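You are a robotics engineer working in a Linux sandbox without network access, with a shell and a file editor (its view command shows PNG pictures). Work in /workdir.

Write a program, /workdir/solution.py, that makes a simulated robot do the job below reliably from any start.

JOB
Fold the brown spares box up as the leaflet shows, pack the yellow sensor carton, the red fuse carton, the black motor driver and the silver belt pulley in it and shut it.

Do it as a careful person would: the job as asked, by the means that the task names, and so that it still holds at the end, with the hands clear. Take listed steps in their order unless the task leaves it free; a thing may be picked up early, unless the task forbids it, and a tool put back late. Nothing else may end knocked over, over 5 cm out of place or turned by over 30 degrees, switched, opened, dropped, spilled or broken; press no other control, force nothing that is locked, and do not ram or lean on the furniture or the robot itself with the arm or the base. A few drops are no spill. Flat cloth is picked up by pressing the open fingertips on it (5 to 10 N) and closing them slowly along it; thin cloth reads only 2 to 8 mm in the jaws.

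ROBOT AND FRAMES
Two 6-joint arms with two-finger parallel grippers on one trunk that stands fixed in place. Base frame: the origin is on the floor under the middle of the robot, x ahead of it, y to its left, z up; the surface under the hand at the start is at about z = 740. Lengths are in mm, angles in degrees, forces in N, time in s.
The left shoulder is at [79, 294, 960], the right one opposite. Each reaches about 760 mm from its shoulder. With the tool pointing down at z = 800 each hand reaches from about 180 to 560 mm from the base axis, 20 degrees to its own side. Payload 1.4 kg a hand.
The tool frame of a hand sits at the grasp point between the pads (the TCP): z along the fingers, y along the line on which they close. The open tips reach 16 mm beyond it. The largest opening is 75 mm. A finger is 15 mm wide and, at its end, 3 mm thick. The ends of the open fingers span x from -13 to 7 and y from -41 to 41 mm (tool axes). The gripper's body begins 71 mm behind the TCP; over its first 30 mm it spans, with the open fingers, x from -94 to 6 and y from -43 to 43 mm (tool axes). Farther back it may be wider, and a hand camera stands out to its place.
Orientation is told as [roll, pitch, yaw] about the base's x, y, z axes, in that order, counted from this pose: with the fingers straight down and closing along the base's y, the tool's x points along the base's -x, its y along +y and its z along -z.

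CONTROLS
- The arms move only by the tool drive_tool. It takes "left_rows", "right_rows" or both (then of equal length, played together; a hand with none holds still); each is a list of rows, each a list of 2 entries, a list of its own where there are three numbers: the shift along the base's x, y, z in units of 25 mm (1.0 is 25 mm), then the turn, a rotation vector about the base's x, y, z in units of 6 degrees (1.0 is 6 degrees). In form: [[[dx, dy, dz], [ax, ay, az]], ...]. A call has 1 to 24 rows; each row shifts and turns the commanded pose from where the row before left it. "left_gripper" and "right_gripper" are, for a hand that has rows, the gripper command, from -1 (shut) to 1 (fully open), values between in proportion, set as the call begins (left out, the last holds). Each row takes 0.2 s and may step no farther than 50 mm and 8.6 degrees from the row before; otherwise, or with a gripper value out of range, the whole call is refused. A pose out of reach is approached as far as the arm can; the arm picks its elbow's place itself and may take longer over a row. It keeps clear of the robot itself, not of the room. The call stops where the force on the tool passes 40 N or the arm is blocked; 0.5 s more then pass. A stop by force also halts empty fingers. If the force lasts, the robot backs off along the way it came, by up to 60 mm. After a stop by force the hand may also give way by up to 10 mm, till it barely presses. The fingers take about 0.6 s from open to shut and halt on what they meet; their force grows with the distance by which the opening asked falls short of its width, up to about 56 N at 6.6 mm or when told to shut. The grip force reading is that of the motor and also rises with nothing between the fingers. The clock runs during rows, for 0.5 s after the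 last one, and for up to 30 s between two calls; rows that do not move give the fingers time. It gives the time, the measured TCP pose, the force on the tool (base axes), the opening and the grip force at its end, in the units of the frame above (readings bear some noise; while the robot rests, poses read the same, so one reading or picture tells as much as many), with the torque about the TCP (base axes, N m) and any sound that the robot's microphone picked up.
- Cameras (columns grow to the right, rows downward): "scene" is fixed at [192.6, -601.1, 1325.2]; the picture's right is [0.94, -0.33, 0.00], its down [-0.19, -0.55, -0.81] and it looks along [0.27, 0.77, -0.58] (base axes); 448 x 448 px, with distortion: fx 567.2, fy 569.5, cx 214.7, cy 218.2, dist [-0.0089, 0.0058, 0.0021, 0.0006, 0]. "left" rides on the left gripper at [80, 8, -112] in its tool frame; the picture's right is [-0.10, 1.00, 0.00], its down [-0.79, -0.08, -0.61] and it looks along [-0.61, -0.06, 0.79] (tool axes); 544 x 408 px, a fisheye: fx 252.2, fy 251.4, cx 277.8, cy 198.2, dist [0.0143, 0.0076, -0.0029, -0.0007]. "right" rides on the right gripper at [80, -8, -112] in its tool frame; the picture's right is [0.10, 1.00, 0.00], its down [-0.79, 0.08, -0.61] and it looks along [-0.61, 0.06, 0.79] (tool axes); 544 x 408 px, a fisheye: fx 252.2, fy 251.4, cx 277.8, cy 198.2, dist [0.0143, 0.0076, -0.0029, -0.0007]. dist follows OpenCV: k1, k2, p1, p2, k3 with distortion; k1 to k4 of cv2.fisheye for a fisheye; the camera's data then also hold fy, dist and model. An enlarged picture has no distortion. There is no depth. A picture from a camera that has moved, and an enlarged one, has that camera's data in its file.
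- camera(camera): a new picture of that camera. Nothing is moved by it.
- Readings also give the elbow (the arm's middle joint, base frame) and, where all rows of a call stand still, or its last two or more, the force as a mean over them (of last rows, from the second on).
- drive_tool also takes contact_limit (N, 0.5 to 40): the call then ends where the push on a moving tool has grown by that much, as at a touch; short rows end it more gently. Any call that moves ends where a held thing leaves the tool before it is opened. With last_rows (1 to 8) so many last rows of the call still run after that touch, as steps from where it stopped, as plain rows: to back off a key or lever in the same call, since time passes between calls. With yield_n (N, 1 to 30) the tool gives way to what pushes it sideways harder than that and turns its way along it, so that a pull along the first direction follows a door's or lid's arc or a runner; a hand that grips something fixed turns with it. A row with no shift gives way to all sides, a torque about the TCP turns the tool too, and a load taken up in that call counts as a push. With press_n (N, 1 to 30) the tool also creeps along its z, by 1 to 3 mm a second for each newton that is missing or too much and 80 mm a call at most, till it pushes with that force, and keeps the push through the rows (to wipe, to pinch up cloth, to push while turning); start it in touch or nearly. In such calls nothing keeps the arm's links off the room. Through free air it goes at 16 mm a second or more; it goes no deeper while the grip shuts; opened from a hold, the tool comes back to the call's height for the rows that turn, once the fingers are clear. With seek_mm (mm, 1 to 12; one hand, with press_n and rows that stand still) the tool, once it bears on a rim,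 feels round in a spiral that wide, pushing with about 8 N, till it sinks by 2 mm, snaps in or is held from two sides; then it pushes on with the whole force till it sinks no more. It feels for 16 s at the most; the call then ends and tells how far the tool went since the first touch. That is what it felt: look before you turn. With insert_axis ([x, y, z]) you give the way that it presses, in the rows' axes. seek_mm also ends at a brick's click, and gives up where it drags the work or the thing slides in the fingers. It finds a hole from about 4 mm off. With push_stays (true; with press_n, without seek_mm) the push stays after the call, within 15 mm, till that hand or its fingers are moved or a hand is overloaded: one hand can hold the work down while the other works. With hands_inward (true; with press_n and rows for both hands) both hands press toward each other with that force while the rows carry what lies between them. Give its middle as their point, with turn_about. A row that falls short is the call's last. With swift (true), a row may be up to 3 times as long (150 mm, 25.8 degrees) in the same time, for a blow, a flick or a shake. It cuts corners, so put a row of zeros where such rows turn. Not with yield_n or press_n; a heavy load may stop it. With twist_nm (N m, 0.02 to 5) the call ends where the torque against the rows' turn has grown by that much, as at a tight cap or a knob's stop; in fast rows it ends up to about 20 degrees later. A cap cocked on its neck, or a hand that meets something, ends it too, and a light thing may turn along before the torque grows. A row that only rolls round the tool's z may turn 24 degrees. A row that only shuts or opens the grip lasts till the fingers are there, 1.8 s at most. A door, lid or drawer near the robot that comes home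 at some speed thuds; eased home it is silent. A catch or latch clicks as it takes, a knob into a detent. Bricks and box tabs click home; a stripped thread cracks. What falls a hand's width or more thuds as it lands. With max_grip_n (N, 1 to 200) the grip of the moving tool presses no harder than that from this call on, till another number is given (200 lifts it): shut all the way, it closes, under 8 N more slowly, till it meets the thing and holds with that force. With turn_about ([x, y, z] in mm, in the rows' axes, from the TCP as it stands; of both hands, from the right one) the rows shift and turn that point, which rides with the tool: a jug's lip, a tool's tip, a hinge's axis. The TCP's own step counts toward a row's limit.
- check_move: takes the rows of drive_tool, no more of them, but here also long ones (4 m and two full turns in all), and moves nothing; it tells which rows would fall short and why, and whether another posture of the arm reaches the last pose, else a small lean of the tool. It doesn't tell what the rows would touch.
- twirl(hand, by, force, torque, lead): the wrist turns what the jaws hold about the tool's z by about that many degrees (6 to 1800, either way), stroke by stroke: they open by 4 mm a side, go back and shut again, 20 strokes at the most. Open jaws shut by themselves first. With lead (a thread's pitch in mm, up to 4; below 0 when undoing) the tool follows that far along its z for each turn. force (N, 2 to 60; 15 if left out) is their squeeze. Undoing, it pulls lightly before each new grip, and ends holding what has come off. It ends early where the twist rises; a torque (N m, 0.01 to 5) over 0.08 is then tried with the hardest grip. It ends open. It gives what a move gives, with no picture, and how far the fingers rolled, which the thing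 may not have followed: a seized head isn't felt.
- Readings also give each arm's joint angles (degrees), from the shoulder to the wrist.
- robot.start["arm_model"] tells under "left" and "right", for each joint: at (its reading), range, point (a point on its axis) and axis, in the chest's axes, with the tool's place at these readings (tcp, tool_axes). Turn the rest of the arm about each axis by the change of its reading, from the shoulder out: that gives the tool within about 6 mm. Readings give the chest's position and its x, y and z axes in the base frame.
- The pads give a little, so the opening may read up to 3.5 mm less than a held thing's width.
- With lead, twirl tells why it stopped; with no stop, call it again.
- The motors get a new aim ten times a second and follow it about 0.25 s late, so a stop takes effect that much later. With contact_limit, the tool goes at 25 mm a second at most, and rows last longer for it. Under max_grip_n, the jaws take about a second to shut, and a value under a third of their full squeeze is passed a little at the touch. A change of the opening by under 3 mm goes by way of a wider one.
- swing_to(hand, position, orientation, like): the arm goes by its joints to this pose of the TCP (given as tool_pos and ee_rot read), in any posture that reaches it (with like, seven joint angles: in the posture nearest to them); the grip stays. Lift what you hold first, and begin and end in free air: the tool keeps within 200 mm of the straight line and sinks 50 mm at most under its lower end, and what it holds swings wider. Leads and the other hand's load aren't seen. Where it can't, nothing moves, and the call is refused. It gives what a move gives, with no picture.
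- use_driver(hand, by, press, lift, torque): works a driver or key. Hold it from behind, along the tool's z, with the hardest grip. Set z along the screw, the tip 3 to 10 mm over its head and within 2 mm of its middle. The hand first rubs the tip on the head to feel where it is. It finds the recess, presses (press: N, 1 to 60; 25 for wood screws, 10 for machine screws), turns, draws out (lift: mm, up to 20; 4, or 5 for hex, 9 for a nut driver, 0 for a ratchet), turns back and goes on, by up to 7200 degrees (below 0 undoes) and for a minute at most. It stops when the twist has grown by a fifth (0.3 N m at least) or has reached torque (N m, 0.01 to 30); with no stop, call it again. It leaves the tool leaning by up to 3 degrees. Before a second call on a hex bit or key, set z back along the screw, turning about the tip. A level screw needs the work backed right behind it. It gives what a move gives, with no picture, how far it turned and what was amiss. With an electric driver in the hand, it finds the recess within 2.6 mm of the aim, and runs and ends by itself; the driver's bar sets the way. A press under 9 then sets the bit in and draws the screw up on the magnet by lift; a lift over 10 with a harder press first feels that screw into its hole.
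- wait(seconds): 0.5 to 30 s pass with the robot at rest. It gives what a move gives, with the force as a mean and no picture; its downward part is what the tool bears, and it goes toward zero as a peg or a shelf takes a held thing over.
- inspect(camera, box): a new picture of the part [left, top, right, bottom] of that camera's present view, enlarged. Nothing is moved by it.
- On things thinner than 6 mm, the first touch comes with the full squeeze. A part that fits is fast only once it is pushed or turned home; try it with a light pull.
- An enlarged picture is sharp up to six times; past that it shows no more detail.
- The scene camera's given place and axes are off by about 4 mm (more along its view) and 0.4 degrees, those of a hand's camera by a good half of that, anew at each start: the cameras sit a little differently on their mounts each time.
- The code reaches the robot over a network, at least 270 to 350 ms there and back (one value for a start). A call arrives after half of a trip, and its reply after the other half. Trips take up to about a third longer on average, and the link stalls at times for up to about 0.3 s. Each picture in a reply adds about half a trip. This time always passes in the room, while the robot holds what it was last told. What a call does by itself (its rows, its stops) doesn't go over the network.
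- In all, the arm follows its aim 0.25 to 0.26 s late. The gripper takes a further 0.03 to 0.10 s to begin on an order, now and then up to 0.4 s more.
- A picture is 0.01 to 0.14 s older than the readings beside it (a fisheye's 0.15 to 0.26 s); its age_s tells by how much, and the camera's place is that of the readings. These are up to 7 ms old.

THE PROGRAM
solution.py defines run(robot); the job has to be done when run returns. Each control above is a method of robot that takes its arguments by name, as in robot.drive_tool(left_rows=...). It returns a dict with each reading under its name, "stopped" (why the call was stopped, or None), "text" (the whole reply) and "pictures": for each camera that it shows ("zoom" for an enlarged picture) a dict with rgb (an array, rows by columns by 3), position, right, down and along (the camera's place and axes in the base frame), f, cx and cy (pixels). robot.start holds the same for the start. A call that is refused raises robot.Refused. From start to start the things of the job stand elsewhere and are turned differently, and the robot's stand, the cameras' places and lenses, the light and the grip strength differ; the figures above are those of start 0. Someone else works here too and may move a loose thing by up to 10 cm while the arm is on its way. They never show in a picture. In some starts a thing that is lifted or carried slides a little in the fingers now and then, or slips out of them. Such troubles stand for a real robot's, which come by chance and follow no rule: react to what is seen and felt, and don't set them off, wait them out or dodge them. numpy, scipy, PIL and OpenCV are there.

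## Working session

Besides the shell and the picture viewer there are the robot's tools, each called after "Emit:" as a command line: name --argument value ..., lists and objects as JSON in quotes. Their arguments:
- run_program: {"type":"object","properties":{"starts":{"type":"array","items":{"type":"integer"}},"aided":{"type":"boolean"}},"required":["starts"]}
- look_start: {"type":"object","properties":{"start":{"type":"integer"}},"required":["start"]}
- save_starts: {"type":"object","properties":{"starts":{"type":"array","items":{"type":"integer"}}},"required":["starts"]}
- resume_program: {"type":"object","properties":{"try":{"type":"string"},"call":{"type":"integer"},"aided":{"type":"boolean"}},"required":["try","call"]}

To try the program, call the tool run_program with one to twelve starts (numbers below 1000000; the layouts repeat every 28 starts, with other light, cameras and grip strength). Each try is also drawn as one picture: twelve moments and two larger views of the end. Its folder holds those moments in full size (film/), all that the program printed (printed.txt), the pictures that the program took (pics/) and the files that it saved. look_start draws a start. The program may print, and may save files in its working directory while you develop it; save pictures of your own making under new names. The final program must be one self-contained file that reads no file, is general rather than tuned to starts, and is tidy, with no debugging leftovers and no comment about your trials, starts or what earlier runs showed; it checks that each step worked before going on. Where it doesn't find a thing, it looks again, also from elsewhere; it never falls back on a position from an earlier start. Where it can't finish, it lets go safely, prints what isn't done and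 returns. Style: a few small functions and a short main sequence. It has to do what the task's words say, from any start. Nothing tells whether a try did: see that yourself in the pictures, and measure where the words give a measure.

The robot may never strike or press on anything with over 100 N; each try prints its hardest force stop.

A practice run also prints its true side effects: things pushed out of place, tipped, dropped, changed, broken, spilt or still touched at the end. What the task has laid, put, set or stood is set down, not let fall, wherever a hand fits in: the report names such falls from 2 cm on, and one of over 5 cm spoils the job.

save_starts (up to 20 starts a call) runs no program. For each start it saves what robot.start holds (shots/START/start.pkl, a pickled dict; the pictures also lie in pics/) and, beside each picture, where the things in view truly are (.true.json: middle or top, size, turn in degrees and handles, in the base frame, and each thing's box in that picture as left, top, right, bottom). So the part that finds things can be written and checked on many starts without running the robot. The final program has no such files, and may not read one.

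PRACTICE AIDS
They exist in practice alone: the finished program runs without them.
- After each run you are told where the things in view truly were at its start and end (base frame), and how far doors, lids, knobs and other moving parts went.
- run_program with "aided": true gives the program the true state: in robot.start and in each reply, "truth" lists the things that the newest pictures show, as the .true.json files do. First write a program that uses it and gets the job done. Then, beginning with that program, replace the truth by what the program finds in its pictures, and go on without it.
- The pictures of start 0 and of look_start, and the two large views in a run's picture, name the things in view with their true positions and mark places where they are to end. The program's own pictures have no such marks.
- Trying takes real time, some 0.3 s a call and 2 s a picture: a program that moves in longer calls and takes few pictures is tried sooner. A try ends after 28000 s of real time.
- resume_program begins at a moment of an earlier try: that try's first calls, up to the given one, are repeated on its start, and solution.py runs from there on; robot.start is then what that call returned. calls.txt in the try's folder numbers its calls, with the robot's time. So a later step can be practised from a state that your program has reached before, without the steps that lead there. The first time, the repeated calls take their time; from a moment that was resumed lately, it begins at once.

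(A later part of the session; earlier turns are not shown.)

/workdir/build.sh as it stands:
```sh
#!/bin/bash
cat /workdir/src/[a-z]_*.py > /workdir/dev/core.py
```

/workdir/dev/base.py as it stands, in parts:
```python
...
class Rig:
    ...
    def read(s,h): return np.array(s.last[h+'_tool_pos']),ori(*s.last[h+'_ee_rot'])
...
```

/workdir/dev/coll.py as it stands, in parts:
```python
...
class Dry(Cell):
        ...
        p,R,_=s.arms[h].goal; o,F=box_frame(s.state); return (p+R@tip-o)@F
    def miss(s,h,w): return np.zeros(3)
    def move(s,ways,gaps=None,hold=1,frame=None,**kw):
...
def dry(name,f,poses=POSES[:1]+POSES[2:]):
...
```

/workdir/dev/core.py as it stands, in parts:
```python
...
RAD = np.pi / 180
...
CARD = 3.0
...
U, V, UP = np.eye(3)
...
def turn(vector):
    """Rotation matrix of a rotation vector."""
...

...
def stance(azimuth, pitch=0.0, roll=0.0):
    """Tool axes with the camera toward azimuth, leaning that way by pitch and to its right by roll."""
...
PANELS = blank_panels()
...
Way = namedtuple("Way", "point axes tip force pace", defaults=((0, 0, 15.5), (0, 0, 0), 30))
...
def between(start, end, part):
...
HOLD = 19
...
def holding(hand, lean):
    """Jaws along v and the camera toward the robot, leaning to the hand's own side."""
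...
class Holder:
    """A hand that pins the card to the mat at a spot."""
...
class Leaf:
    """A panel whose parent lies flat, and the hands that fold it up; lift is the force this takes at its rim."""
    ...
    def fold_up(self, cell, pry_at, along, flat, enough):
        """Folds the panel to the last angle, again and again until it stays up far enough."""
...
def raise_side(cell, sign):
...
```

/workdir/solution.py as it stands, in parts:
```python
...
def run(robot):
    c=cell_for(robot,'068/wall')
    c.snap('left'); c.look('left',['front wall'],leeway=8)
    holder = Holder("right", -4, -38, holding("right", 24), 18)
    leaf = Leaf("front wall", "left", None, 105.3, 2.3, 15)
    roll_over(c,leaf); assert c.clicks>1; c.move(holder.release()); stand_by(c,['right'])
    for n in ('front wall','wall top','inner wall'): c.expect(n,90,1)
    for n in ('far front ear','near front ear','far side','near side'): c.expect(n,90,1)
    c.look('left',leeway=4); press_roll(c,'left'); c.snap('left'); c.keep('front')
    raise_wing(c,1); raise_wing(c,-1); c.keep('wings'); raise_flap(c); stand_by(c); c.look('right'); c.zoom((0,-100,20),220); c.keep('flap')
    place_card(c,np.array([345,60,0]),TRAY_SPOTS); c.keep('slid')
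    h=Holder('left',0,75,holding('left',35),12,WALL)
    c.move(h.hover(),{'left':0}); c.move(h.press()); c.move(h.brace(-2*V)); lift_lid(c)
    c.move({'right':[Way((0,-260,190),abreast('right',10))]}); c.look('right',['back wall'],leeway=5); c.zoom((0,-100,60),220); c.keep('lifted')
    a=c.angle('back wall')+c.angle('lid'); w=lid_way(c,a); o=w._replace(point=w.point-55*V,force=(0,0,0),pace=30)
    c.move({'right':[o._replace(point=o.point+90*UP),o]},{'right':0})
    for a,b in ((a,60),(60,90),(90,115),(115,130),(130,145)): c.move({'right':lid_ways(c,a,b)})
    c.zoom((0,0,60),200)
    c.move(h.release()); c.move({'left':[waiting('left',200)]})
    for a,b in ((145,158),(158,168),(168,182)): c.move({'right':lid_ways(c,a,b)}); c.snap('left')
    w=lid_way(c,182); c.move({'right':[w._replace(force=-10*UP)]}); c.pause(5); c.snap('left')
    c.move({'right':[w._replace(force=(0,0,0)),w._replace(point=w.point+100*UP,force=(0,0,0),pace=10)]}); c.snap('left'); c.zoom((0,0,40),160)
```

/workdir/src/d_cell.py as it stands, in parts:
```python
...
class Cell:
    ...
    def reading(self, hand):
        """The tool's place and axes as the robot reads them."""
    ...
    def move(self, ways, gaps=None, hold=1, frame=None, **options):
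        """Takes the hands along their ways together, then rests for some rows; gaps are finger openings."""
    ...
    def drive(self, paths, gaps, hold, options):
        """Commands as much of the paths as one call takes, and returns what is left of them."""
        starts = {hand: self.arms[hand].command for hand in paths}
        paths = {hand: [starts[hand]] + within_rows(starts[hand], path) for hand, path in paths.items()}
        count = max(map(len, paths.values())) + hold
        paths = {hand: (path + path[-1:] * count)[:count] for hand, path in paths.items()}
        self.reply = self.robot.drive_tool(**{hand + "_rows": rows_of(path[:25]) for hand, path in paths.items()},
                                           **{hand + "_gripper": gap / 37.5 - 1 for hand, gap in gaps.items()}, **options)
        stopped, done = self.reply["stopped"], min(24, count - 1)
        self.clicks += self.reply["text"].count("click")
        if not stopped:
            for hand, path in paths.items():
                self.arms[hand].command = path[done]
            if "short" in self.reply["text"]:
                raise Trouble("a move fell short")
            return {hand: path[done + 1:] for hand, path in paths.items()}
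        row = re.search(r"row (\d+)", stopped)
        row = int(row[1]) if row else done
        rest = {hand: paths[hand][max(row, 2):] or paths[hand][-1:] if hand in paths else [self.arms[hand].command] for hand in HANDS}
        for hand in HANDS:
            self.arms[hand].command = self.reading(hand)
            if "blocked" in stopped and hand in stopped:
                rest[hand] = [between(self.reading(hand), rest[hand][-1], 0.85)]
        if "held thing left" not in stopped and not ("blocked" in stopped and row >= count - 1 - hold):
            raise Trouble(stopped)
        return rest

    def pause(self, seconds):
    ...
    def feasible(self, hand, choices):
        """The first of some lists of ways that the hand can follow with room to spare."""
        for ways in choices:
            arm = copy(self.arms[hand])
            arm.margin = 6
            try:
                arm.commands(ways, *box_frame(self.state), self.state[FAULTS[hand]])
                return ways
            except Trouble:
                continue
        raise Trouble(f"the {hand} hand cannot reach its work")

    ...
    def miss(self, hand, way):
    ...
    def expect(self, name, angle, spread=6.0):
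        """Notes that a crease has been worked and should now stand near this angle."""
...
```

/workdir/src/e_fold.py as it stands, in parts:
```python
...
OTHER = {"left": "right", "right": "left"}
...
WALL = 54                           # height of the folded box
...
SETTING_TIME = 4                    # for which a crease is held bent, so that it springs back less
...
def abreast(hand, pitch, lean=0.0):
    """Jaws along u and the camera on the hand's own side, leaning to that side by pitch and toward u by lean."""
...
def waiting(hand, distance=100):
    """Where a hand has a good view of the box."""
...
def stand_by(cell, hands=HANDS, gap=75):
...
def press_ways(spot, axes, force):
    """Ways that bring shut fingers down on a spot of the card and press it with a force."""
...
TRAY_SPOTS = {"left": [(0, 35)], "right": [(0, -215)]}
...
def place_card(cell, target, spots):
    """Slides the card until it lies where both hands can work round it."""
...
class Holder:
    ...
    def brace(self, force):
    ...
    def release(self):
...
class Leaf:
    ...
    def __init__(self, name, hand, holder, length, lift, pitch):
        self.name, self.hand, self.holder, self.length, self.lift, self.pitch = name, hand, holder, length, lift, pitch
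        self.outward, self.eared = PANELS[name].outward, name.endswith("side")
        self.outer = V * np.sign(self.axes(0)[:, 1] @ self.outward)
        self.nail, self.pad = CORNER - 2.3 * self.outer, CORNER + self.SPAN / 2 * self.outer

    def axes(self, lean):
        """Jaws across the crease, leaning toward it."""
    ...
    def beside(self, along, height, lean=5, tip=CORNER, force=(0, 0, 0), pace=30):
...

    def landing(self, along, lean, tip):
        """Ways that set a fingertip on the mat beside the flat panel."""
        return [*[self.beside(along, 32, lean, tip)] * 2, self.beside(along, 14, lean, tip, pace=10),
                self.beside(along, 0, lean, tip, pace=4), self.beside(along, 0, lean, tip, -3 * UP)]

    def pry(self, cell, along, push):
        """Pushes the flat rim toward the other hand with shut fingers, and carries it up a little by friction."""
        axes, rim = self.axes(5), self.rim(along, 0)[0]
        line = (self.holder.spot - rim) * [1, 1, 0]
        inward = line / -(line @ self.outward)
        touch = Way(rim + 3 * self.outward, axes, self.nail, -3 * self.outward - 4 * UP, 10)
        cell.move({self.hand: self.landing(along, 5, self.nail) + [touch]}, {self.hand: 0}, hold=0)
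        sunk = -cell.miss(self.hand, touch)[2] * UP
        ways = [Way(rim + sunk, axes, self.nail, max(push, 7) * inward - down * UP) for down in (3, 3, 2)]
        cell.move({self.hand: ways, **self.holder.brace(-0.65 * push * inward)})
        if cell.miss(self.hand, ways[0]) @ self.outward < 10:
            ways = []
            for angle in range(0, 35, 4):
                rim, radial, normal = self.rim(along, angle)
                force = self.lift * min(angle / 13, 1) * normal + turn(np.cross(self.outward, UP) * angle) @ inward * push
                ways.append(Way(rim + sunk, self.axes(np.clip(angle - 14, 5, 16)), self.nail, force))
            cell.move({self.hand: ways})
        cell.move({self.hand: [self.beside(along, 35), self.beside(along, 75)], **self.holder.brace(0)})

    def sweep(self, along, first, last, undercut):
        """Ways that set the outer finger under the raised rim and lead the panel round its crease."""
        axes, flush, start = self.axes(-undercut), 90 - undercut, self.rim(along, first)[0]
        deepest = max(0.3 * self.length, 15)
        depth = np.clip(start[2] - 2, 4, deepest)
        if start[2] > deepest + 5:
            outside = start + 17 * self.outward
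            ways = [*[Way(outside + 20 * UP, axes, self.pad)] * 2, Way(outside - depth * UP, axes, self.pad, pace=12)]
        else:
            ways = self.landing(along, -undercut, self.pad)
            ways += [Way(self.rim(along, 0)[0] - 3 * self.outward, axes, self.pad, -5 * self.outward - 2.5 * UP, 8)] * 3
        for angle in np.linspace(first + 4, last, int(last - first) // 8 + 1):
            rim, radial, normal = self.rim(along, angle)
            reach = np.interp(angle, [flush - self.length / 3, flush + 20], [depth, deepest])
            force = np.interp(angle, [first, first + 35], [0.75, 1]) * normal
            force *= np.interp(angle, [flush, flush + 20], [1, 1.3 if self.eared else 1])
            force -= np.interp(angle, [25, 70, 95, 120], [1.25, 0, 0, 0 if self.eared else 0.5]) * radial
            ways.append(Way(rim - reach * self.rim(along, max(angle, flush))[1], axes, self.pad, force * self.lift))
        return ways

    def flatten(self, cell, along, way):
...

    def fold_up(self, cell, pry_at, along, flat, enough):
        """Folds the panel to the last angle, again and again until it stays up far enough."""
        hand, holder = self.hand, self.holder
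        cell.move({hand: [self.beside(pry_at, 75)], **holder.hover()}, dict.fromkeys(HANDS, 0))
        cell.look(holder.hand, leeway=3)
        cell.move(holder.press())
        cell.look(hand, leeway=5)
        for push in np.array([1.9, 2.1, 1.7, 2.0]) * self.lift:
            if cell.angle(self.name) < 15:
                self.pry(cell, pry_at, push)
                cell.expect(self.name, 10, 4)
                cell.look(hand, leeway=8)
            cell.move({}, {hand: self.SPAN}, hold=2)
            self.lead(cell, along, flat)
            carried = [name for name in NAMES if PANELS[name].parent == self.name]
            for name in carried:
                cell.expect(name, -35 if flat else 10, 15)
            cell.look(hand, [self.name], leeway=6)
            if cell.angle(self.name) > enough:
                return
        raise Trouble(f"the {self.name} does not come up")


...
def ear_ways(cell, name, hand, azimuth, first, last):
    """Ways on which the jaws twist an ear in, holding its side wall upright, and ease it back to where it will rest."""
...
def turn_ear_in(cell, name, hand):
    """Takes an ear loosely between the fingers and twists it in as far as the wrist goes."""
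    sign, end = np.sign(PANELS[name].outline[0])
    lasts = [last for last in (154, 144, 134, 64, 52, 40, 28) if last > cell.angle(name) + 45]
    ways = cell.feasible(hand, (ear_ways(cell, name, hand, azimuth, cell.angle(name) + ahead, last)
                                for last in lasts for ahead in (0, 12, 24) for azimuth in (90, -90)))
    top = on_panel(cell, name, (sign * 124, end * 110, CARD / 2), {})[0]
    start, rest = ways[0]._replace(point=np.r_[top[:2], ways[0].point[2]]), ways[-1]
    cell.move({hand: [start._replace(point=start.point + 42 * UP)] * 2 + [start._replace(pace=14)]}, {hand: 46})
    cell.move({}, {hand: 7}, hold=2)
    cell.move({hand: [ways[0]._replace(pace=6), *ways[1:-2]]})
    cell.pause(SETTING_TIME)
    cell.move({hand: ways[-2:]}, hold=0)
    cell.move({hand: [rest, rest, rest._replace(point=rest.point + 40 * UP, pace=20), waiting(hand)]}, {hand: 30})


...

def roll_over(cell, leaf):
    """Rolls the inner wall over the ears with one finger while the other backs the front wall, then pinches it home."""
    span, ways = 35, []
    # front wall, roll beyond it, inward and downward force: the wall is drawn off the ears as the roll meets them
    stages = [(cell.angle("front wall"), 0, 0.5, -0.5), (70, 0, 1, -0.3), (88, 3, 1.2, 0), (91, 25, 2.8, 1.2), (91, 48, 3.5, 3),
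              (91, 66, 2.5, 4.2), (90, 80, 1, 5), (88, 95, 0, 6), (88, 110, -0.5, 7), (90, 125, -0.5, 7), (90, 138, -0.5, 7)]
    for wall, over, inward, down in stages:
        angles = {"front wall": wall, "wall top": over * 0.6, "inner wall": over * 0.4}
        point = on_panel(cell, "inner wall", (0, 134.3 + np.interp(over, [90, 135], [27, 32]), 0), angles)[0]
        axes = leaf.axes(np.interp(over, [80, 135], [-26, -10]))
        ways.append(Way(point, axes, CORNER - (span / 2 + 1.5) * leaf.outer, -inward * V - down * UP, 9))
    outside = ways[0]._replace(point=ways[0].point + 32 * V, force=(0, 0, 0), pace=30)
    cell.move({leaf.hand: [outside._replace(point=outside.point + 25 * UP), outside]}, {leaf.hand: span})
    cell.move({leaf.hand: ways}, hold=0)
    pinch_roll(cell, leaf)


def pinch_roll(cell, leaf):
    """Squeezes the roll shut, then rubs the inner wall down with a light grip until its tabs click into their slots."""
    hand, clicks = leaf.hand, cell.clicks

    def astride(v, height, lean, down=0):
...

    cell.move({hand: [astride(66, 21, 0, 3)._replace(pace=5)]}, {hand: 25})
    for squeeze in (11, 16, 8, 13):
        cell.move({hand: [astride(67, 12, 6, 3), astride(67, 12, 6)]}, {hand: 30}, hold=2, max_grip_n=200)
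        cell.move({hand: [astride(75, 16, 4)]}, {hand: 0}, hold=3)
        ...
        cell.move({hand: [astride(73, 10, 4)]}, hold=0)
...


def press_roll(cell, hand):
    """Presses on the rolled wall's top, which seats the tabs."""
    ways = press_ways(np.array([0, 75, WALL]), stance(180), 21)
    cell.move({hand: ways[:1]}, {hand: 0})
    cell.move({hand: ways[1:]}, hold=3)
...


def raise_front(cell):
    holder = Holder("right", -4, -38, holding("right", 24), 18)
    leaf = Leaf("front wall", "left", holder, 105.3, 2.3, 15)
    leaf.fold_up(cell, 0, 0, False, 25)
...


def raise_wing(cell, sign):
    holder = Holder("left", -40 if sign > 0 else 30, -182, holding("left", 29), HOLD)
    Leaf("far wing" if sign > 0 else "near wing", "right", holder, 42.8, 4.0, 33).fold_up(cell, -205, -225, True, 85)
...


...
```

Emit:
resume_program --try "068_start10" --call 141 --aided true

```text
start 10: the program crashed; ended at 517 s after 62 calls; force stops 0; side effects: spares box lid is still touched; picture: runs/073_start10/film.png
truly, at the start (base frame, mm): brown spares box middle [367.0, 24.0, 741.0], turned 157.0 degrees; yellow sensor carton middle [565.0, 170.0, 750.0], turned 21.0 degrees; brown spares box inside top [367.0, 22.0, 743.0], turned 157.0 degrees; red fuse carton middle [617.0, 71.0, 750.0], turned 158.0 degrees; black motor driver middle [631.0, -19.0, 749.0], turned -92.0 degrees; silver belt pulley middle [624.0, -140.0, 750.0], turned -59.0 degrees; yellow plug middle [303.0, -431.0, 746.0], turned -90.0 degrees; yellow plug middle [303.0, -471.0, 746.0], turned -90.0 degrees; yellow plug middle [303.0, -391.0, 746.0], turned -90.0 degrees; yellow plug middle [303.0, -511.0, 746.0], turned -90.0 degrees; brown spares box right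 front ear middle [307.0, 161.0, 741.0], turned to -0.0 degrees (shut 90.0, open 0.0); brown spares box right side middle [267.0, 67.0, 741.0], turned to -0.0 degrees (shut 90.0, open 0.0); yellow lead middle [460.0, -432.0, 743.0]; yellow lead middle [460.0, -472.0, 743.0]; brown spares box front wall middle [408.0, 118.0, 741.0], turned to -0.0 degrees (shut 90.0, open 0.0); brown spares box wall top middle [419.0, 144.0, 741.0], turned to -0.0 degrees (shut 90.0, open 0.0)
truly, at the end (base frame, mm): brown spares box middle [433.0, 65.0, 742.0], turned -178.0 degrees; yellow sensor carton middle [582.0, 172.0, 750.0], turned 14.0 degrees; brown spares box inside top [433.0, 63.0, 743.0], turned -178.0 degrees; red fuse carton middle [617.0, 71.0, 750.0], turned 158.0 degrees; black motor driver middle [631.0, -19.0, 749.0], turned -92.0 degrees; silver belt pulley middle [624.0, -140.0, 750.0], turned -59.0 degrees; brown spares box lid middle [439.0, -135.0, 741.0], turned to 0.0 degrees (shut 90.0, open 0.0); brown spares box left lid wing middle [514.0, -136.0, 761.0], turned to 101.8 degrees (shut 90.0, open 0.0); brown spares box back wall middle [436.0, -38.0, 741.0], turned to -0.0 degrees (shut 90.0, open 0.0); brown spares box left back ear middle [491.0, -13.0, 766.0], turned to 77.0 degrees (shut 90.0, open 0.0); brown spares box right lid wing middle [340.0, -141.0, 744.0], turned to 8.2 degrees (shut 90.0, open 0.0); brown spares box lid flap middle [442.0, -227.0, 742.0], turned to 0.6 degrees (shut 90.0, open 0.0); brown spares box right back ear middle [380.0, -13.0, 767.0], turned to 84.8 degrees (shut 90.0, open 0.0); brown spares box left side middle [516.0, 67.0, 767.0], turned to 91.4 degrees (shut 90.0, open 0.0); brown spares box right side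 middle [349.0, 62.0, 767.0], turned to 90.4 degrees (shut 90.0, open 0.0); brown spares box inner wall middle [431.0, 134.0, 768.0], turned to 98.6 degrees (shut 90.0, open 0.0)
truly, parts that move: brown spares box right front ear turns from 90 (shut) to 0 (open) degrees: -0 at the start, -0 to 92 on the way, 89.6 at the end; brown spares box right side turns from 90 (shut) to 0 (open) degrees: -0 at the start, -0 to 90.4 on the way, 90.4 at the end; brown spares box front wall turns from 90 (shut) to 0 (open) degrees: -0 at the start, -0 to 90.5 on the way, 89.5 at the end; brown spares box wall top turns from 90 (shut) to 0 (open) degrees: -0 at the start, -0 to 98.7 on the way, 80.4 at the end; brown spares box back wall turns from 90 (shut) to 0 (open) degrees: 0.1 at the start, -0.6 to 0.3 on the way, -0 at the end; brown spares box right back ear turns from 90 (shut) to 0 (open) degrees: 84.9 at the start, 84.8 to 84.9 on the way, 84.8 at the end; brown spares box left back ear turns from 90 (shut) to 0 (open) degrees: 77.9 at the start, 77 to 77.9 on the way, 77 at the end; brown spares box inner wall turns from 90 (shut) to 0 (open) degrees: 1.3 at the start, 1.3 to 111 on the way, 98.6 at the end
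Traceback (most recent call last):
  File "solution.py", line 12, in run
    raise_wing(c,1); raise_wing(c,-1); c.keep('wings'); raise_flap(c); stand_by(c); c.look('right'); c.zoom((0,-100,20),220); c.keep('flap')
                     ~~~~~~~~~~^^^^^^
  File "/workdir/dev/core.py", line 979, in raise_wing
    Leaf("far wing" if sign > 0 else "near wing", "right", holder, 42.8, 4.0, 33).fold_up(cell, -205, -225, True, 85)
    ~~~~~~~~~~~~~~~~~~~~~~~~~~~~~~~~~~~~~~~~~~~~~~~~~~~~~~~~~~~~~~~~~~~~~~~~~~~~~~~~~~~~~^^^^^^^^^^^^^^^^^^^^^^^^^^^^
  File "/workdir/dev/core.py", line 854, in fold_up
    self.lead(cell, along, flat)
    ~~~~~~~~~^^^^^^^^^^^^^^^^^^^
  File "/workdir/dev/core.py", line 835, in lead
    cell.move({self.hand: ways, **self.holder.brace(2.5 * self.outward)})
    ~~~~~~~~~^^^^^^^^^^^^^^^^^^^^^^^^^^^^^^^^^^^^^^^^^^^^^^^^^^^^^^^^^^^^
  File "/workdir/dev/dbg.py", line 32, in move
    try: Cell.move(s,ways,gaps,hold,frame,**kw)
         ~~~~~~~~~^^^^^^^^^^^^^^^^^^^^^^^^^^^^^
  File "/workdir/dev/core.py", line 499, in move
    paths, hold = self.drive(paths, gaps, hold, options), 0
                  ~~~~~~~~~~^^^^^^^^^^^^^^^^^^^^^^^^^^^^
  File "/workdir/dev/dbg.py", line 39, in drive
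    r=Cell.drive(s,*a)
  File "/workdir/dev/core.py", line 525, in drive
    raise Trouble(stopped)
core.Trouble: stopped in row 24 (left hand): the arm was blocked (hand on something outside); the commanded pose is now the measured one
```

```bash
cd /workdir; ./lg
```

```text
/workdir/runs/073_start10
 snap (419,62,741,1,0) FBE=78 WT=10 FW=40| L1 l 160 (412,60,2)|t367 l(0,173,56)e(-3,2,-1) g35|t374 l(0,47,30)e(-8,-4,-2) g35 b0.9 WT=99 IW=35 FW=90 NFE=91 NS=90|t376 l(0,66,21)e(-7,-1,-1) g23 b0.8 IW=55|t378 l(0,67,12)e(-5,-3,4) g30|t381 l(0,75,16)e(-4,-4,3) g9 IW=111 WT=69|t382 l(0,73,16)e(-3,0,2) g8.9 b1.1|SOUND heard: click, click []|t384 l(0,78,7)e(-5,-4,7) g17 b1.1 IW=101 WT=80|t386 l(0,73,10)e(-3,0,-2) g10|t391 l(0,100,115)e(0,0,-1) g44 IW=99|t394 r(-4,-38,75)e(1,3,1)|t398 r(0,-155,115)e(-2,0,-1)| L2 l 129 (413,60,2) FW=90 WT=90 IW=90 FFE=90 NS=91|t402 l(0,75,89)e(-1,2,1)|t406 l(0,75,54)e(-1,1,-4) b0.9|t411 l(0,100,115)e(1,0,-1)| snap|KEEP front call 160|t416 r(139,-205,75)e(2,-4,3) l(-40,-182,75)e(-4,0,3)| L3 l 233 (408,60,1)|t419 l(-40,-182,3)e(-7,-3,0) b0.9| L4 r 210 (412,58,1)|t423 r(125,-205,0)e(5,1,-1) b1.0|t425 r(122,-205,-1)e(3,-1,0) b0.9 l(-40,-182,3)e(-9,0,1) b0.9|t428 r(116,-205,22)e(2,0,1) b0.9 FG=33|t431 r(139,-205,75)e(-2,0,-6) l(-40,-182,3)e(-8,-1,1) b0.9 FG=12| L5 r 188 (414,57,1) FG=10|t433|t441 r(64,-225,25)e(-5,0,-2) g40 b0.8 l(-40,-182,3)e(-9,1,1) b0.9 FG=134|t443 r(48,-225,5)e(-3,-1,-2) g40 b0.9 l(-40,-182,3)e(-8,0,1) b0.9 FG=172|t450 r(64,-225,25)e(3,1,2) g40 FG=116|t452 r(139,-225,75)e(-2,2,4) g40 l(-40,-182,3)e(-9,0,1) b0.9 FG=102| L6 r 240 (414,57,1) FG=102|t455 l(-40,-182,75)e(2,-3,2)|t458 r(-139,-205,75)e(2,0,0) l(30,-182,75)e(3,0,5)| L7 l 157 (409,59,2)|t461 l(30,-182,3)e(-2,-2,0) b0.9| L8 r 286 (411,60,1)|t465 r(-125,-205,0)e(-17,-3,-1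) b1.4|[blocked]|t469 r(-122,-205,-1)e(-4,-5,-1) b1.0 l(30,-182,3)e(0,-3,2) b0.9|t472 r(-116,-205,21)e(90,17,15) b-0.1 (423,62,742,1,0)|t475 r(-139,-205,75)e(5,0,1) l(30,-182,3)e(1,-1,0) b0.9| L9 r 293 (416,60,1) NG=3|t477|t486 r(-64,-225,25)e(11,-4,-2) g40 b-0.1 l(30,-182,3)e(-4,-1,0) b0.9|t488 r(-48,-225,5)e(-16,-8,-5) g40 b0.8 l(30,-182,3)e(-3,0,0) b0.9|t495 r(-64,-225,25)e(0,-2,-2) g40|t497 r(-139,-225,75)e(2,-1,-1) g40 l(30,-182,3)e(-3,0,0) b0.9| L10 r 166 (418,59,1) NG=-1|t501 r(-125,-205,0)e(-11,-5,-2) b1.2|t503 r(-122,-205,-2)e(-6,-7,-1) b1.0 l(30,-182,3)e(-4,-1,1) b0.9|t506 r(-116,-205,21)e(0,-6,-5) b0.9 (430,63,742,1,0) NG=25|t508 r(-139,-205,75)e(5,1,2) l(30,-182,3)e(2,1,1) b0.9 NG=7| L11 r 307 (422,63,2) NG=7|t511|TROUBLE stopped in row 24 (left hand): the arm was blocked (hand on something outside); the commanded pose is now the measured one []|
```

```bash
cd /workdir; cat tmp/t8.py; python3 tmp/t8.py 2>&1 | head -40
```

```text
import sys; sys.path.insert(0,'dev')
from coll import *
np.set_printoptions(precision=1,suppress=True,linewidth=200)
def st(name,h,w,pose=(405,61,1)):
    c=Dry(pose); c.move({h:[w._replace(force=(0,0,0))]}); a=c.arms[h]; p0,R0=a.forward(a.joints)[:2]; c.move({h:[w]}); p,R=a.command if 0 else c.arms[h].command
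    print('%-28s'%name,'%.0f mm %.0f deg'%(np.linalg.norm(p-p0),np.linalg.norm(turn_of(R@R0.T))),p-p0,c.arms[h].spring)
H=Holder('left',33,26,holding('left',29),22); L=Leaf('near side','right',H,50.5,4,33)
d=np.array([1,26/167,0]); r=L.rim(0,0)[0]
for n,f,tip,lean in (('ok s1 11',11*d-2*UP,L.nail,3),('BL s2 11',11*d+3.4*UP,L.nail,3),('ok s1 9',9*d-2*UP,L.nail,3),('BL s2 9',9*d+3.4*UP,L.nail,3),('BL s2 9 l8',9*d+3.4*UP,L.nail,8),('ok s2 7',7*d+3.4*UP,L.nail,3),('ok s2 7 -11',7*d+3.4*UP,L.nail,-11),('BL s2 7 pad',7*d+3.4*UP,L.pad,-5)):
    st(n,'right',Way(r,L.axes(lean),tip,f))
for n,f in (('ok hold',0*d),('ok hold 11',-7.15*d),('ok hold 7.6',-4.9*d)): st(n,'left',H.brace(f)['left'][0])
H=Holder('left',30,-182,holding('left',29),22); d=np.array([1,23/152,0])
st('BL winghold','left',H.brace(-4.9*d)['left'][0],(413,62,3)); st('ok winghold0','left',H.brace(0*d)['left'][0],(413,62,3))
H=Holder('left',-40,-182,holding('left',29),22); st('ok winghold far','left',H.brace(4.9*U)['left'][0],(413,62,3))
H=Holder('right',-44,-26,holding('right',29),22); st('ok far hold','right',H.brace(7.5*U)['right'][0])
ok s1 11                     94 mm 20 deg [84.  26.2 32.6] [ -2.7  -0.7  -2.3 -11.6  10.9  -3.2]
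BL s2 11                     115 mm 23 deg [90.8 43.4 56.3] [ -2.6  -2.3  -3.2 -13.8   9.3  -3.1]
ok s1 9                      75 mm 16 deg [68.2 22.2 23.2] [-2.2 -0.5 -1.8 -9.3  9.  -2.6]
BL s2 9                      100 mm 20 deg [77.8 40.9 48.1] [ -2.2  -2.1  -2.8 -11.9   7.7  -2.6]
BL s2 9 l8                   99 mm 20 deg [78.6 40.8 43.5] [ -2.2  -2.2  -2.8 -12.    7.2  -2.5]
ok s2 7                      82 mm 16 deg [62.  36.8 38.5] [-1.7 -1.9 -2.3 -9.7  5.8 -2. ]
ok s2 7 -11                  81 mm 16 deg [59.1 31.9 45.3] [-1.7 -1.8 -2.2 -9.3  6.8 -2.2]
BL s2 7 pad                  83 mm 16 deg [60.8 34.7 44.3] [-1.7 -1.9 -2.3 -9.7  5.9 -1.8]
ok hold                      122 mm 22 deg [-67.1  62.4 -81. ] [ 0.   6.8  3.7  5.3 14.3 -3.1]
ok hold 11                   133 mm 25 deg [-104.4   46.8  -68.1] [ 1.2  6.3  4.5 11.8  7.7 -2.8]
ok hold 7.6                  135 mm 25 deg [-99.3  53.3 -74.1] [ 0.9  6.7  4.5 10.5  9.9 -3. ]
BL winghold                  127 mm 21 deg [-70.7  57.  -89.2] [ 1.2  6.1  3.8 10.6  4.1 -2.1]
ok winghold0                 128 mm 20 deg [-50.9  68.4 -95.9] [ 0.   6.5  3.7  8.7  8.2 -2.2]
ok winghold far              128 mm 22 deg [-21.1  86.3 -91.7] [-1.4  6.6  3.4  7.3 13.1 -2.3]
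ok far hold                  114 mm 23 deg [ -1.9 -83.3 -78.3] [-1.9  6.1  2.2  1.8 18.9 -2.5]
```

```bash
cd /workdir; cat > tmp/t9.py <<'E'
import sys; sys.path.insert(0,'dev')
from coll import *
P=[(380,70,0),(400,55,-4),(415,62,2)]
def wing(c,sign,u,v,ax,pry_at=-205,along=-225):
    holder = Holder("left", u, v, ax, HOLD)
    Leaf("far wing" if sign > 0 else "near wing", "right", holder, 42.8, 4.0, 33).fold_up(c, pry_at, along, True, 85)
for u,v,ax in ((30,-182,holding('left',29)),(55,-182,holding('left',29)),(55,-165,holding('left',29)),(55,-165,holding('left',33)),(40,-160,holding('left',29)),(55,-182,stance(180,0,29)),(55,-182,stance(215,0,29))):
    dry('near %d %d'%(u,v),lambda c:wing(c,-1,u,v,ax),P)
dry('far',lambda c:wing(c,1,-40,-182,holding('left',29)),P)
for s in (1,-1): dry('side%d'%s,lambda c:raise_side(c,s),P)
E
python3 tmp/t9.py
```

```text
near 30 -182            14@4(13,6)  16@7  8 |  14@4(13,6)  22@7  8 |  14@4(13,6)  59@7 17
near 55 -182            20@4(13,6)  16@7  8 |  20@4(13,6)  22@7  8 |  20@4(13,6)  59@7 17
near 55 -165            31@4(13,6)  16@7  8 |  31@4(13,6)  22@7  8 |  31@4(13,6)  59@7 17
near 55 -165            38@4(13,6)  16@7  8 |  38@4(13,6)  22@7  8 |  38@4(13,6)  59@7 17
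near 40 -160            31@4(13,6)  16@7  8 |  31@4(13,6)  22@7  8 |  31@4(13,6)  59@7 17
near 55 -182            50@4(13,6)  16@7  8 | REACH@0 left | REACH@0 left
near 55 -182             8@8(13,6)  16@7  8 |   8@8(13,6)  22@7  8 |   8@8(13,6)  59@7 17
far                     31@7(21,7)  31@8 15 |  32@7(21,7)  43@5 17 |  32@7(21,7)  70@5 18
side1                   30@4(7,19)  30@8 18 |  27@4(7,19)  43@5 10 |  32@4(7,19)  66@8 13
side-1                  20@4(13,6)   6@7 39 |  20@4(13,6)  26@7 38 |  20@4(13,6)  40@7 39
```

```bash
cd /workdir; python3 - <<'E'
p='src/e_fold.py'; s=open(p).read()
s=s.replace('''Holder("left", -40 if sign > 0 else 30, -182, holding("left", 29), HOLD)''','''Holder("left", *((-40, -182) if sign > 0 else (52, -168)), holding("left", 29), HOLD)''')
s=s.replace("self.holder.brace(-0.65 * push * inward)","self.holder.brace(-0.8 * push * inward)")
s=s.replace('''ways = press_ways(np.array([0, 75, WALL]), stance(180), 21)''','''ways = press_ways(np.array([0, 77, WALL]), abreast(hand, 0), 22)''').replace("cell.move({hand: ways[:1]}, {hand: 0})","cell.move({hand: ways[:1]}, {hand: 6})")
open(p,'w').write(s)
p='src/d_cell.py'; s=open(p).read()
s=s.replace('''("blocked" in stopped and row >= count - 1 - hold)''','''("blocked" in stopped and row >= done - hold)''')
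s=s.replace('''                rest[hand] = [between(self.reading(hand), rest[hand][-1], 0.85)]''','''                rest[hand][-1] = between(self.reading(hand), rest[hand][-1], 0.85)''')
open(p,'w').write(s)
s=open('solution.py').read()
s=s.replace("raise_wing(c,1); raise_wing(c,-1);","place_card(c,np.array([395,65,0]),TRAY_SPOTS); raise_wing(c,-1); raise_wing(c,1);")
open('solution.py','w').write(s)
E
./build.sh
```

```text
(no output)
```

Emit:
resume_program --try "068_start10" --call 141 --aided true

```text
start 10: the program crashed; ended at 545 s after 79 calls; force stops 0; side effects: spares box lid is still touched; picture: runs/074_start10/film.png
truly, at the start (base frame, mm): brown spares box middle [367.0, 24.0, 741.0], turned 157.0 degrees; yellow sensor carton middle [565.0, 170.0, 750.0], turned 21.0 degrees; brown spares box inside top [367.0, 22.0, 743.0], turned 157.0 degrees; red fuse carton middle [617.0, 71.0, 750.0], turned 158.0 degrees; black motor driver middle [631.0, -19.0, 749.0], turned -92.0 degrees; silver belt pulley middle [624.0, -140.0, 750.0], turned -59.0 degrees; yellow plug middle [303.0, -431.0, 746.0], turned -90.0 degrees; yellow plug middle [303.0, -471.0, 746.0], turned -90.0 degrees; yellow plug middle [303.0, -391.0, 746.0], turned -90.0 degrees; yellow plug middle [303.0, -511.0, 746.0], turned -90.0 degrees; brown spares box right front ear middle [307.0, 161.0, 741.0], turned to -0.0 degrees (shut 90.0, open 0.0); brown spares box right side middle [267.0, 67.0, 741.0], turned to -0.0 degrees (shut 90.0, open 0.0); yellow lead middle [460.0, -432.0, 743.0]; yellow lead middle [460.0, -472.0, 743.0]; brown spares box front wall middle [408.0, 118.0, 741.0], turned to -0.0 degrees (shut 90.0, open 0.0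); brown spares box wall top middle [419.0, 144.0, 741.0], turned to -0.0 degrees (shut 90.0, open 0.0)
truly, at the end (base frame, mm): brown spares box middle [410.0, 69.0, 742.0], turned -173.0 degrees; yellow sensor carton middle [582.0, 172.0, 750.0], turned 14.0 degrees; brown spares box inside top [410.0, 68.0, 743.0], turned -173.0 degrees; red fuse carton middle [617.0, 71.0, 750.0], turned 158.0 degrees; black motor driver middle [631.0, -19.0, 749.0], turned -92.0 degrees; silver belt pulley middle [624.0, -140.0, 750.0], turned -59.0 degrees; brown spares box lid middle [432.0, -129.0, 741.0], turned to 0.1 degrees (shut 90.0, open 0.0); brown spares box left lid wing middle [531.0, -120.0, 742.0], turned to 0.8 degrees (shut 90.0, open 0.0); brown spares box back wall middle [421.0, -32.0, 741.0], turned to -0.1 degrees (shut 90.0, open 0.0); brown spares box left back ear middle [474.0, -3.0, 766.0], turned to 76.9 degrees (shut 90.0, open 0.0); brown spares box right lid wing middle [342.0, -142.0, 757.0], turned to 52.8 degrees (shut 90.0, open 0.0); brown spares box right back ear middle [363.0, -12.0, 767.0], turned to 84.7 degrees (shut 90.0, open 0.0); brown spares box lid flap middle [443.0, -220.0, 742.0], turned to 0.3 degrees (shut 90.0, open 0.0); brown spares box left side middle [492.0, 79.0, 767.0], turned to 91.4 degrees (shut 90.0, open 0.0); brown spares box right side middle [326.0, 60.0, 767.0], turned to 90.3 degrees (shut 90.0, open 0.0); brown spares box inner wall middle [401.0, 139.0, 767.0], turned to 88.9 degrees (shut 90.0, open 0.0)
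truly, parts that move: brown spares box right front ear turns from 90 (shut) to 0 (open) degrees: -0 at the start, -0 to 92 on the way, 89.6 at the end; brown spares box right side turns from 90 (shut) to 0 (open) degrees: -0 at the start, -0 to 90.4 on the way, 90.3 at the end; brown spares box front wall turns from 90 (shut) to 0 (open) degrees: -0 at the start, -0 to 90.5 on the way, 89.4 at the end; brown spares box wall top turns from 90 (shut) to 0 (open) degrees: -0 at the start, -0 to 98.7 on the way, 90.4 at the end; brown spares box back wall turns from 90 (shut) to 0 (open) degrees: 0.1 at the start, -0.4 to 0.2 on the way, -0.1 at the end; brown spares box right back ear turns from 90 (shut) to 0 (open) degrees: 84.9 at the start, 84.7 to 84.9 on the way, 84.7 at the end; brown spares box left back ear turns from 90 (shut) to 0 (open) degrees: 77.9 at the start, 76.9 to 77.9 on the way, 76.9 at the end; brown spares box inner wall turns from 90 (shut) to 0 (open) degrees: 1.3 at the start, 1.3 to 111.5 on the way, 88.9 at the end
Traceback (most recent call last):
  File "solution.py", line 12, in run
    place_card(c,np.array([395,65,0]),TRAY_SPOTS); raise_wing(c,-1); raise_wing(c,1); c.keep('wings'); raise_flap(c); stand_by(c); c.look('right'); c.zoom((0,-100,20),220); c.keep('flap')
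                                                   ~~~~~~~~~~^^^^^^
  File "/workdir/dev/core.py", line 979, in raise_wing
    Leaf("far wing" if sign > 0 else "near wing", "right", holder, 42.8, 4.0, 33).fold_up(cell, -205, -225, True, 85)
    ~~~~~~~~~~~~~~~~~~~~~~~~~~~~~~~~~~~~~~~~~~~~~~~~~~~~~~~~~~~~~~~~~~~~~~~~~~~~~~~~~~~~~^^^^^^^^^^^^^^^^^^^^^^^^^^^^
  File "/workdir/dev/core.py", line 861, in fold_up
    raise Trouble(f"the {self.name} does not come up")
core.Trouble: the near wing does not come up
```

```bash
cd /workdir; ./lg
```

```text
/workdir/runs/074_start10
 snap (419,62,741,1,0) FBE=78 WT=10 FW=40| L1 l 159 (412,60,2)|t367 l(0,173,56)e(-3,2,-2) g35|t374 l(0,47,30)e(-6,-5,-2) g35 b0.9 WT=99 IW=34 FW=90 NFE=91 NS=90|t376 l(0,66,21)e(-7,-1,-1) g23 b0.8 IW=55|t378 l(0,67,12)e(-5,-4,4) g30|t380 l(0,75,16)e(-4,-4,3) g9 IW=112 WT=68|t382 l(0,73,16)e(-2,0,3) g8.9 b1.3|SOUND heard: click, click []|t384 l(0,78,7)e(-4,-5,8) g17 b1.1 IW=101 WT=80|t386 l(0,73,10)e(-2,0,-1) g10|t391 l(0,100,115)e(2,-1,0) g44 IW=98|t394 r(-4,-38,75)e(2,3,1)|t398 r(0,-155,115)e(0,1,-2)| L2 l 141 (413,60,2) FW=90 WT=90 IW=90 FFE=90 NS=91|t400 l(0,77,89)e(-2,-2,-1) g7|t403 l(0,77,54)e(-4,-2,-5) g7 b0.8 WT=90 IW=89|t406 l(0,100,115)e(0,3,-4) g7| snap|KEEP front call 160|t408 l(0,155,115)e(-1,1,-3) r(0,-155,115)e(-1,0,-2)|t412 l(412,95,3)e(-6,0,-5) b0.7 r(419,-155,3)e(-4,-1,-3) b0.8|t414 l(395,100,3)e(-10,3,-3) b0.8 r(395,-150,3)e(-7,3,-2) b0.8 (401,68,741,0,0)|t417 l(395,100,75)e(-1,0,-5) r(395,-150,75)e(-1,2,0)|t419 l(0,155,115)e(0,0,-2) r(0,-155,115)e(-1,0,2)| L3 l 166 (397,69,1)| L4 r 223 (395,68,0)|t425 r(-139,-205,75)e(-3,-3,1) l(52,-168,75)e(-2,1,4)| L5 l 149 (389,66,0)|t428 l(52,-168,3)e(-5,-1,1) b0.9| L6 r 289 (395,65,0)|t432 r(-125,-205,0)e(-21,-3,-2) b1.5|t434 r(-122,-205,-2)e(-1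,0,0) b0.9 l(52,-168,3)e(-5,1,0) b0.9 (404,69,742,0,0)|t437 r(-116,-205,21)e(0,0,-3) b0.9 NG=26|t440 r(-139,-205,75)e(2,2,2) l(52,-168,3)e(-3,2,1) b0.9 NG=8| L7 r 301 (399,68,0) NG=7|t442|t450 r(-64,-225,25)e(10,-5,-2) g40 b-0.2 l(52,-168,3)e(-4,0,1) b0.9 (406,70,742,1,0) NG=10|t453 r(-48,-225,5)e(-18,-11,-5) g40 b0.8 l(52,-168,3)e(-4,2,1) b0.9|t460 r(-64,-225,25)e(-4,-1,-3) g40|t462 r(-139,-225,75)e(2,0,-1) g40 l(52,-168,3)e(-4,2,0) b0.9| L8 r 160 (402,65,1) NG=13|t466 r(-125,-205,0)e(-20,-4,-2) b1.4|t468 r(-122,-205,-2)e(-4,-4,-1) b1.0 l(52,-168,3)e(-7,2,0) b0.9 (409,71,742,1,0)|t471 r(-116,-205,21)e(3,-2,-3) b0.9 (413,72,742,2,0) NG=39|t473 r(-139,-205,75)e(0,1,0) l(52,-168,3)e(-4,5,1) b0.9 NG=15| L9 r 308 (406,72,2)|t475|t484 r(-64,-225,25)e(-21,-2,-11) g40 b0.7 l(52,-168,3)e(-5,1,0) b0.9 (415,74,742,3,0) NG=71|t485 r(-52,-225,25)e(-29,-2,-11) g40 b1.3 NG=78|t486 r(-40,-225,25)e(-40,-2,-11) g41 b1.8 NG=82|t488 r(-28,-225,25)e(-51,-2,-16) g40 b1.6 NG=85|t490 r(-38,-225,5)e(-40,-3,-8) g40 b0.7 l(52,-168,3)e(-4,2,0) b0.9 NG=80|t497 r(-64,-225,25)e(-18,-6,-10) g40 NG=72|t499 r(-139,-225,75)e(0,-1,-1) g40 l(52,-168,3)e(-4,2,1) b0.9 NG=45| L10 r 165 (408,70,3) NG=46|t501|t506 r(-64,-225,25)e(-21,-1,-9) g40 b1.0 l(52,-168,3)e(-9,2,0) b0.9 (413,73,742,4,0) NG=78|t508 r(-52,-225,25)e(-32,-1,-12) g40 b1.2 NG=81|t509 r(-40,-225,25)e(-43,-2,-14) g40 b1.5 NG=83|t510 r(-28,-225,25)e(-55,-2,-15) g41 b1.8 NG=86|t513 r(-38,-225,5)e(-44,-2,-7) g40 b0.7 l(52,-168,3)e(-8,3,1) b0.9 NG=82|t520 r(-64,-225,25)e(-19,-3,-9) g40 NG=76|t522 r(-139,-225,75)e(1,0,-1) g40 l(52,-168,3)e(-8,3,1) b0.9 NG=48| L11 r 164 (407,68,5)|t524|t529 r(-64,-225,25)e(-11,0,-4) g40 b1.1 l(52,-168,3)e(-10,1,1) b0.9 (411,70,742,6,0) NG=104|t530 r(-52,-225,25)e(-29,0,-9) g40 b1.5 NG=92|t531 r(-40,-225,25)e(-44,0,-12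) g40 b1.7 NG=87|t532 r(-28,-225,25)e(-55,0,-15) g41 b1.9|t535 r(-38,-225,5)e(-43,0,-7) g40 b0.7 l(52,-168,3)e(-9,2,1) b0.9 NG=84|t542 r(-64,-225,25)e(-17,-4,-7) g40 (409,69,742,7,0) NG=79|t544 r(-139,-225,75)e(0,0,-1) g40 l(52,-168,3)e(-8,3,1) b0.9 NG=53| L12 r 164 (405,65,7) NG=53|
```

```bash
cd /workdir; python3 - <<'E'
p='src/e_fold.py'; s=open(p).read()
a=s.index("    def landing(self, along, lean, tip):"); b=s.index("    def fold_up(self")
s=s[:a]+'''    def landing(self, along, lean, tip):
        """Ways that set a fingertip on the mat beside the flat panel."""
        return [*[self.beside(along, 32, lean, tip)] * 2, self.beside(along, 14, lean, tip, pace=10),
                self.beside(along, 0, lean, tip, pace=4), *[self.beside(along, 0, lean, tip, -2 * self.outward - 4 * UP)] * 2]

    def close_in(self, cell, along, lean, tip, push):
        """Slides a fingertip over the mat until it pushes the rim; returns how much higher than known the mat lies."""
        ways = self.landing(along, lean, tip)
        cell.move({self.hand: ways}, hold=0)
        raised = -cell.miss(self.hand, ways[-1])[2] * UP
        for more in (0, 2):
            ways = [Way(self.rim(along, 0)[0] + raised, self.axes(lean), tip, push - more * self.outward - down * UP) for down in (3, 3, 2)]
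            cell.move({self.hand: ways, **self.holder.brace(-0.8 * push)})
            if cell.miss(self.hand, ways[0]) @ self.outward > -7:
                break
        return raised

    def pry(self, cell, along, push):
        """Pushes the flat rim toward the other hand with shut fingers, and carries it up by friction."""
        line = (self.holder.spot - self.rim(along, 0)[0]) * [1, 1, 0]
        inward, ways = line / -(line @ self.outward), []
        raised = self.close_in(cell, along, 5, self.nail, max(push, 7) * inward)
        if (cell.tip(self.hand, self.nail) - self.rim(along, 0)[0]) @ self.outward > -10:
            for angle in range(0, 43, 4):
                rim, _, normal = self.rim(along, angle)
                force = turn(np.cross(self.outward, UP) * angle) @ inward * push * np.interp(angle, [24, 44], [1, 0.7])
                ways.append(Way(rim + raised, self.axes(np.clip(angle - 14, 5, 16)), self.nail, force + self.lift * min(angle / 13, 1) * normal))
            cell.move({self.hand: ways})
        cell.move({self.hand: [self.beside(along, 40), self.beside(along, 75)], **self.holder.brace(0)})

    def sweep(self, along, first, last, undercut):
        """Ways on which the outer finger, leaning outward, leads the raised panel round its crease."""
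        flush, ways = 90 - undercut, []
        depth = np.clip(self.rim(along, first)[0][2] - 2, 4, self.deepest)
        for angle in np.linspace(first + 4, last, int(last - first) // 8 + 1):
            rim, radial, normal = self.rim(along, angle)
            reach = np.interp(angle, [flush - self.length / 3, flush + 20], [depth, self.deepest])
            force = np.interp(angle, [first, first + 35], [0.75, 1]) * normal - np.interp(angle, [25, 70], [1.25, 0]) * radial
            ways.append(Way(rim - reach * self.rim(along, max(angle, flush))[1], self.axes(-undercut), self.pad, force * self.lift))
        return ways

    def felt_angle(self, cell):
        """The crease's angle, if the panel touches the outer fingertip."""
        tip = cell.tip(self.hand, self.pad)
        return np.arctan2(tip[2] - CARD / 2, tip @ self.outward - PANELS[self.name].hinge) / RAD

    def flatten(self, cell, along, way):
        """Pushes the panel on from the upright, as hard as that takes, and presses it flat on its parent."""
        force, angle = 1.15 * self.lift, self.felt_angle(cell)
        for _ in range(9):
            if angle > 120:
                break
            rim, radial, _ = self.rim(along, min(angle + 25, 132))
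            way = way._replace(point=rim - self.deepest * radial, force=force * self.rim(along, angle + 15)[2], pace=6)
            cell.move({self.hand: [way]}, hold=0)
            before, angle = angle, self.felt_angle(cell)
            force += 1.5 * (angle < before + 12)
        ways = []
        for angle, down in zip(range(136, 177, 10), np.linspace(6, 17, 5)):
            rim, radial, normal = self.rim(along, angle)
            push = down * normal if self.eared else -(176 - angle) / 20 * self.outward - down * UP
            ways.append(way._replace(point=rim - 13 * radial, force=push, pace=30))
        cell.move({self.hand: ways, **self.holder.brace(0)}, hold=3)
        cell.pause(SETTING_TIME)
        rim, radial, _ = self.rim(along, 120)
        cell.move({self.hand: [ways[2]._replace(force=(0, 0, 0)), Way(rim - self.deepest * radial, way.axes, way.tip)]}, hold=0)

    def lead(self, cell, along, flat):
        """Leads the raised panel upright, or on till it lies flat, and lets it spring back."""
        first, last = min(cell.angle(self.name), 80), 98 if flat else 92
        choices = {undercut: self.landing(along, -undercut, self.pad) + self.sweep(along, first, last, undercut) for undercut in (15, 10, 5, 0)}
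        undercut = cell.feasible(self.hand, choices)
        ways, start = self.sweep(along, first, last, undercut), self.rim(along, first)[0]
        if start[2] > self.deepest + 5:
            outside = ways[0]._replace(point=start + 17 * self.outward, force=(0, 0, 0), pace=12)
            cell.move({self.hand: [outside._replace(point=outside.point + height * UP) for height in (20, 20, -self.deepest)]}, hold=0)
        else:
            self.close_in(cell, along, -undercut, self.pad, -max(1.4 * self.lift, 5) * self.outward)
        cell.move({self.hand: ways, **self.holder.brace(3 * self.outward)})
        if flat and self.felt_angle(cell) < 125:
            self.flatten(cell, along, ways[-1])
        away = ways[-1]._replace(point=ways[-1].point + 35 * self.outward + 25 * UP, force=(0, 0, 0))
        cell.move({self.hand: [away, self.beside(along, 75)], **self.holder.brace(0)})

'''+s[b:]
s=s.replace('''        self.outward, self.eared = PANELS[name].outward, name.endswith("side")
''','''        self.outward, self.eared, self.deepest = PANELS[name].outward, name.endswith("side"), max(0.3 * length, 15)
''')
s=s.replace('''            if cell.angle(self.name) < 15:
                self.pry(cell, pry_at, push)
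                cell.expect(self.name, 10, 4)''','''            if cell.angle(self.name) < 15:
                cell.move({}, {hand: 0}, hold=2)
                self.pry(cell, pry_at, push)
                cell.expect(self.name, 12, 5)''')
s=s.replace('''    ways = cell.feasible(hand, (ear_ways(cell, name, hand, azimuth, cell.angle(name) + ahead, last)
                                for last in lasts for ahead in (0, 12, 24) for azimuth in (90, -90)))''','''    choices = {(last, ahead, azimuth): ear_ways(cell, name, hand, azimuth, cell.angle(name) + ahead, last)
               for last in lasts for ahead in (0, 12, 24) for azimuth in (90, -90)}
    ways = choices[cell.feasible(hand, choices)]''')
open(p,'w').write(s)
p='src/d_cell.py'; s=open(p).read()
s=s.replace('''        """The first of some lists of ways that the hand can follow with room to spare."""
        for ways in choices:''','''        """The key of the first of some lists of ways that the hand can follow with room to spare."""
        for key, ways in choices.items():''').replace('''                return ways
            except Trouble''','''                return key
            except Trouble''')
open(p,'w').write(s)
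E
./build.sh; sed -i 's/    def miss(s,h,w): return np.zeros(3)/    def miss(s,h,w): return np.zeros(3)\n    clicks=0/' dev/coll.py; cat > tmp/t6.py <<'E'
import sys; sys.path.insert(0,'dev')
from coll import *
P=[(380,70,0),(400,55,-4),(415,62,2)]
for s in (1,-1): dry('wing%d'%s,lambda c:raise_wing(c,s),P)
dry('flap',raise_flap,P)
dry('wall',raise_front,P)
for s in (1,-1): dry('side%d'%s,lambda c:raise_side(c,s),P)
E
python3 tmp/t6.py
```

```text
wing1                   30@5(21,7)  31@13 15 |  30@5(21,7)  43@13 17 |  29@10(21,7)  70@6 18
wing-1                  29@5(13,6)  21@8  8 |  29@5(13,6)  27@8  8 |  29@5(13,6)  64@8 17
flap                    33@5(21,9)  63@13 40 |  35@5(21,9)  70@13 39 |  34@5(21,9) 101@9 39
wall                     1@28(21,19)  77@6 40 |   3@33(21,19)  91@1 38 |   8@28(21,19) 113@28 38
side1                   29@5(7,19)  30@13 18 |  26@5(7,19)  43@6 10 |  29@5(7,19)  66@6 13
side-1                  24@5(13,6)   9@8 39 |  24@5(13,6)  30@8 38 |  24@5(13,6)  44@8 39
```

```bash
cd /workdir; python3 - <<'E'
p='src/e_fold.py'; s=open(p).read()
s=s.replace('''    pinch_roll(cell, leaf)
''','''    pinch_roll(cell, leaf)
''')
s=s.replace('''    cell.move({hand: [astride(66, 21, 0, 3)._replace(pace=5)]}, {hand: 25})
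''','''    cell.move({hand: [astride(66, 21, 0, 3)._replace(pace=5)]}, {hand: 25})
    cell.move({OTHER[hand]: leaf.holder.release()[OTHER[hand]] + [waiting(OTHER[hand], 155)]})
''')
s=s.replace('''    roll_over(cell, leaf)
    cell.move(holder.release())
''','''    roll_over(cell, leaf)
''')
open(p,'w').write(s)
s=open('solution.py').read()
s=s.replace('"left", None,','"left", holder,').replace("c.move(holder.release()); stand_by(c,['right'])","pass")
open('solution.py','w').write(s)
E
./build.sh
```

```text
(no output)
```

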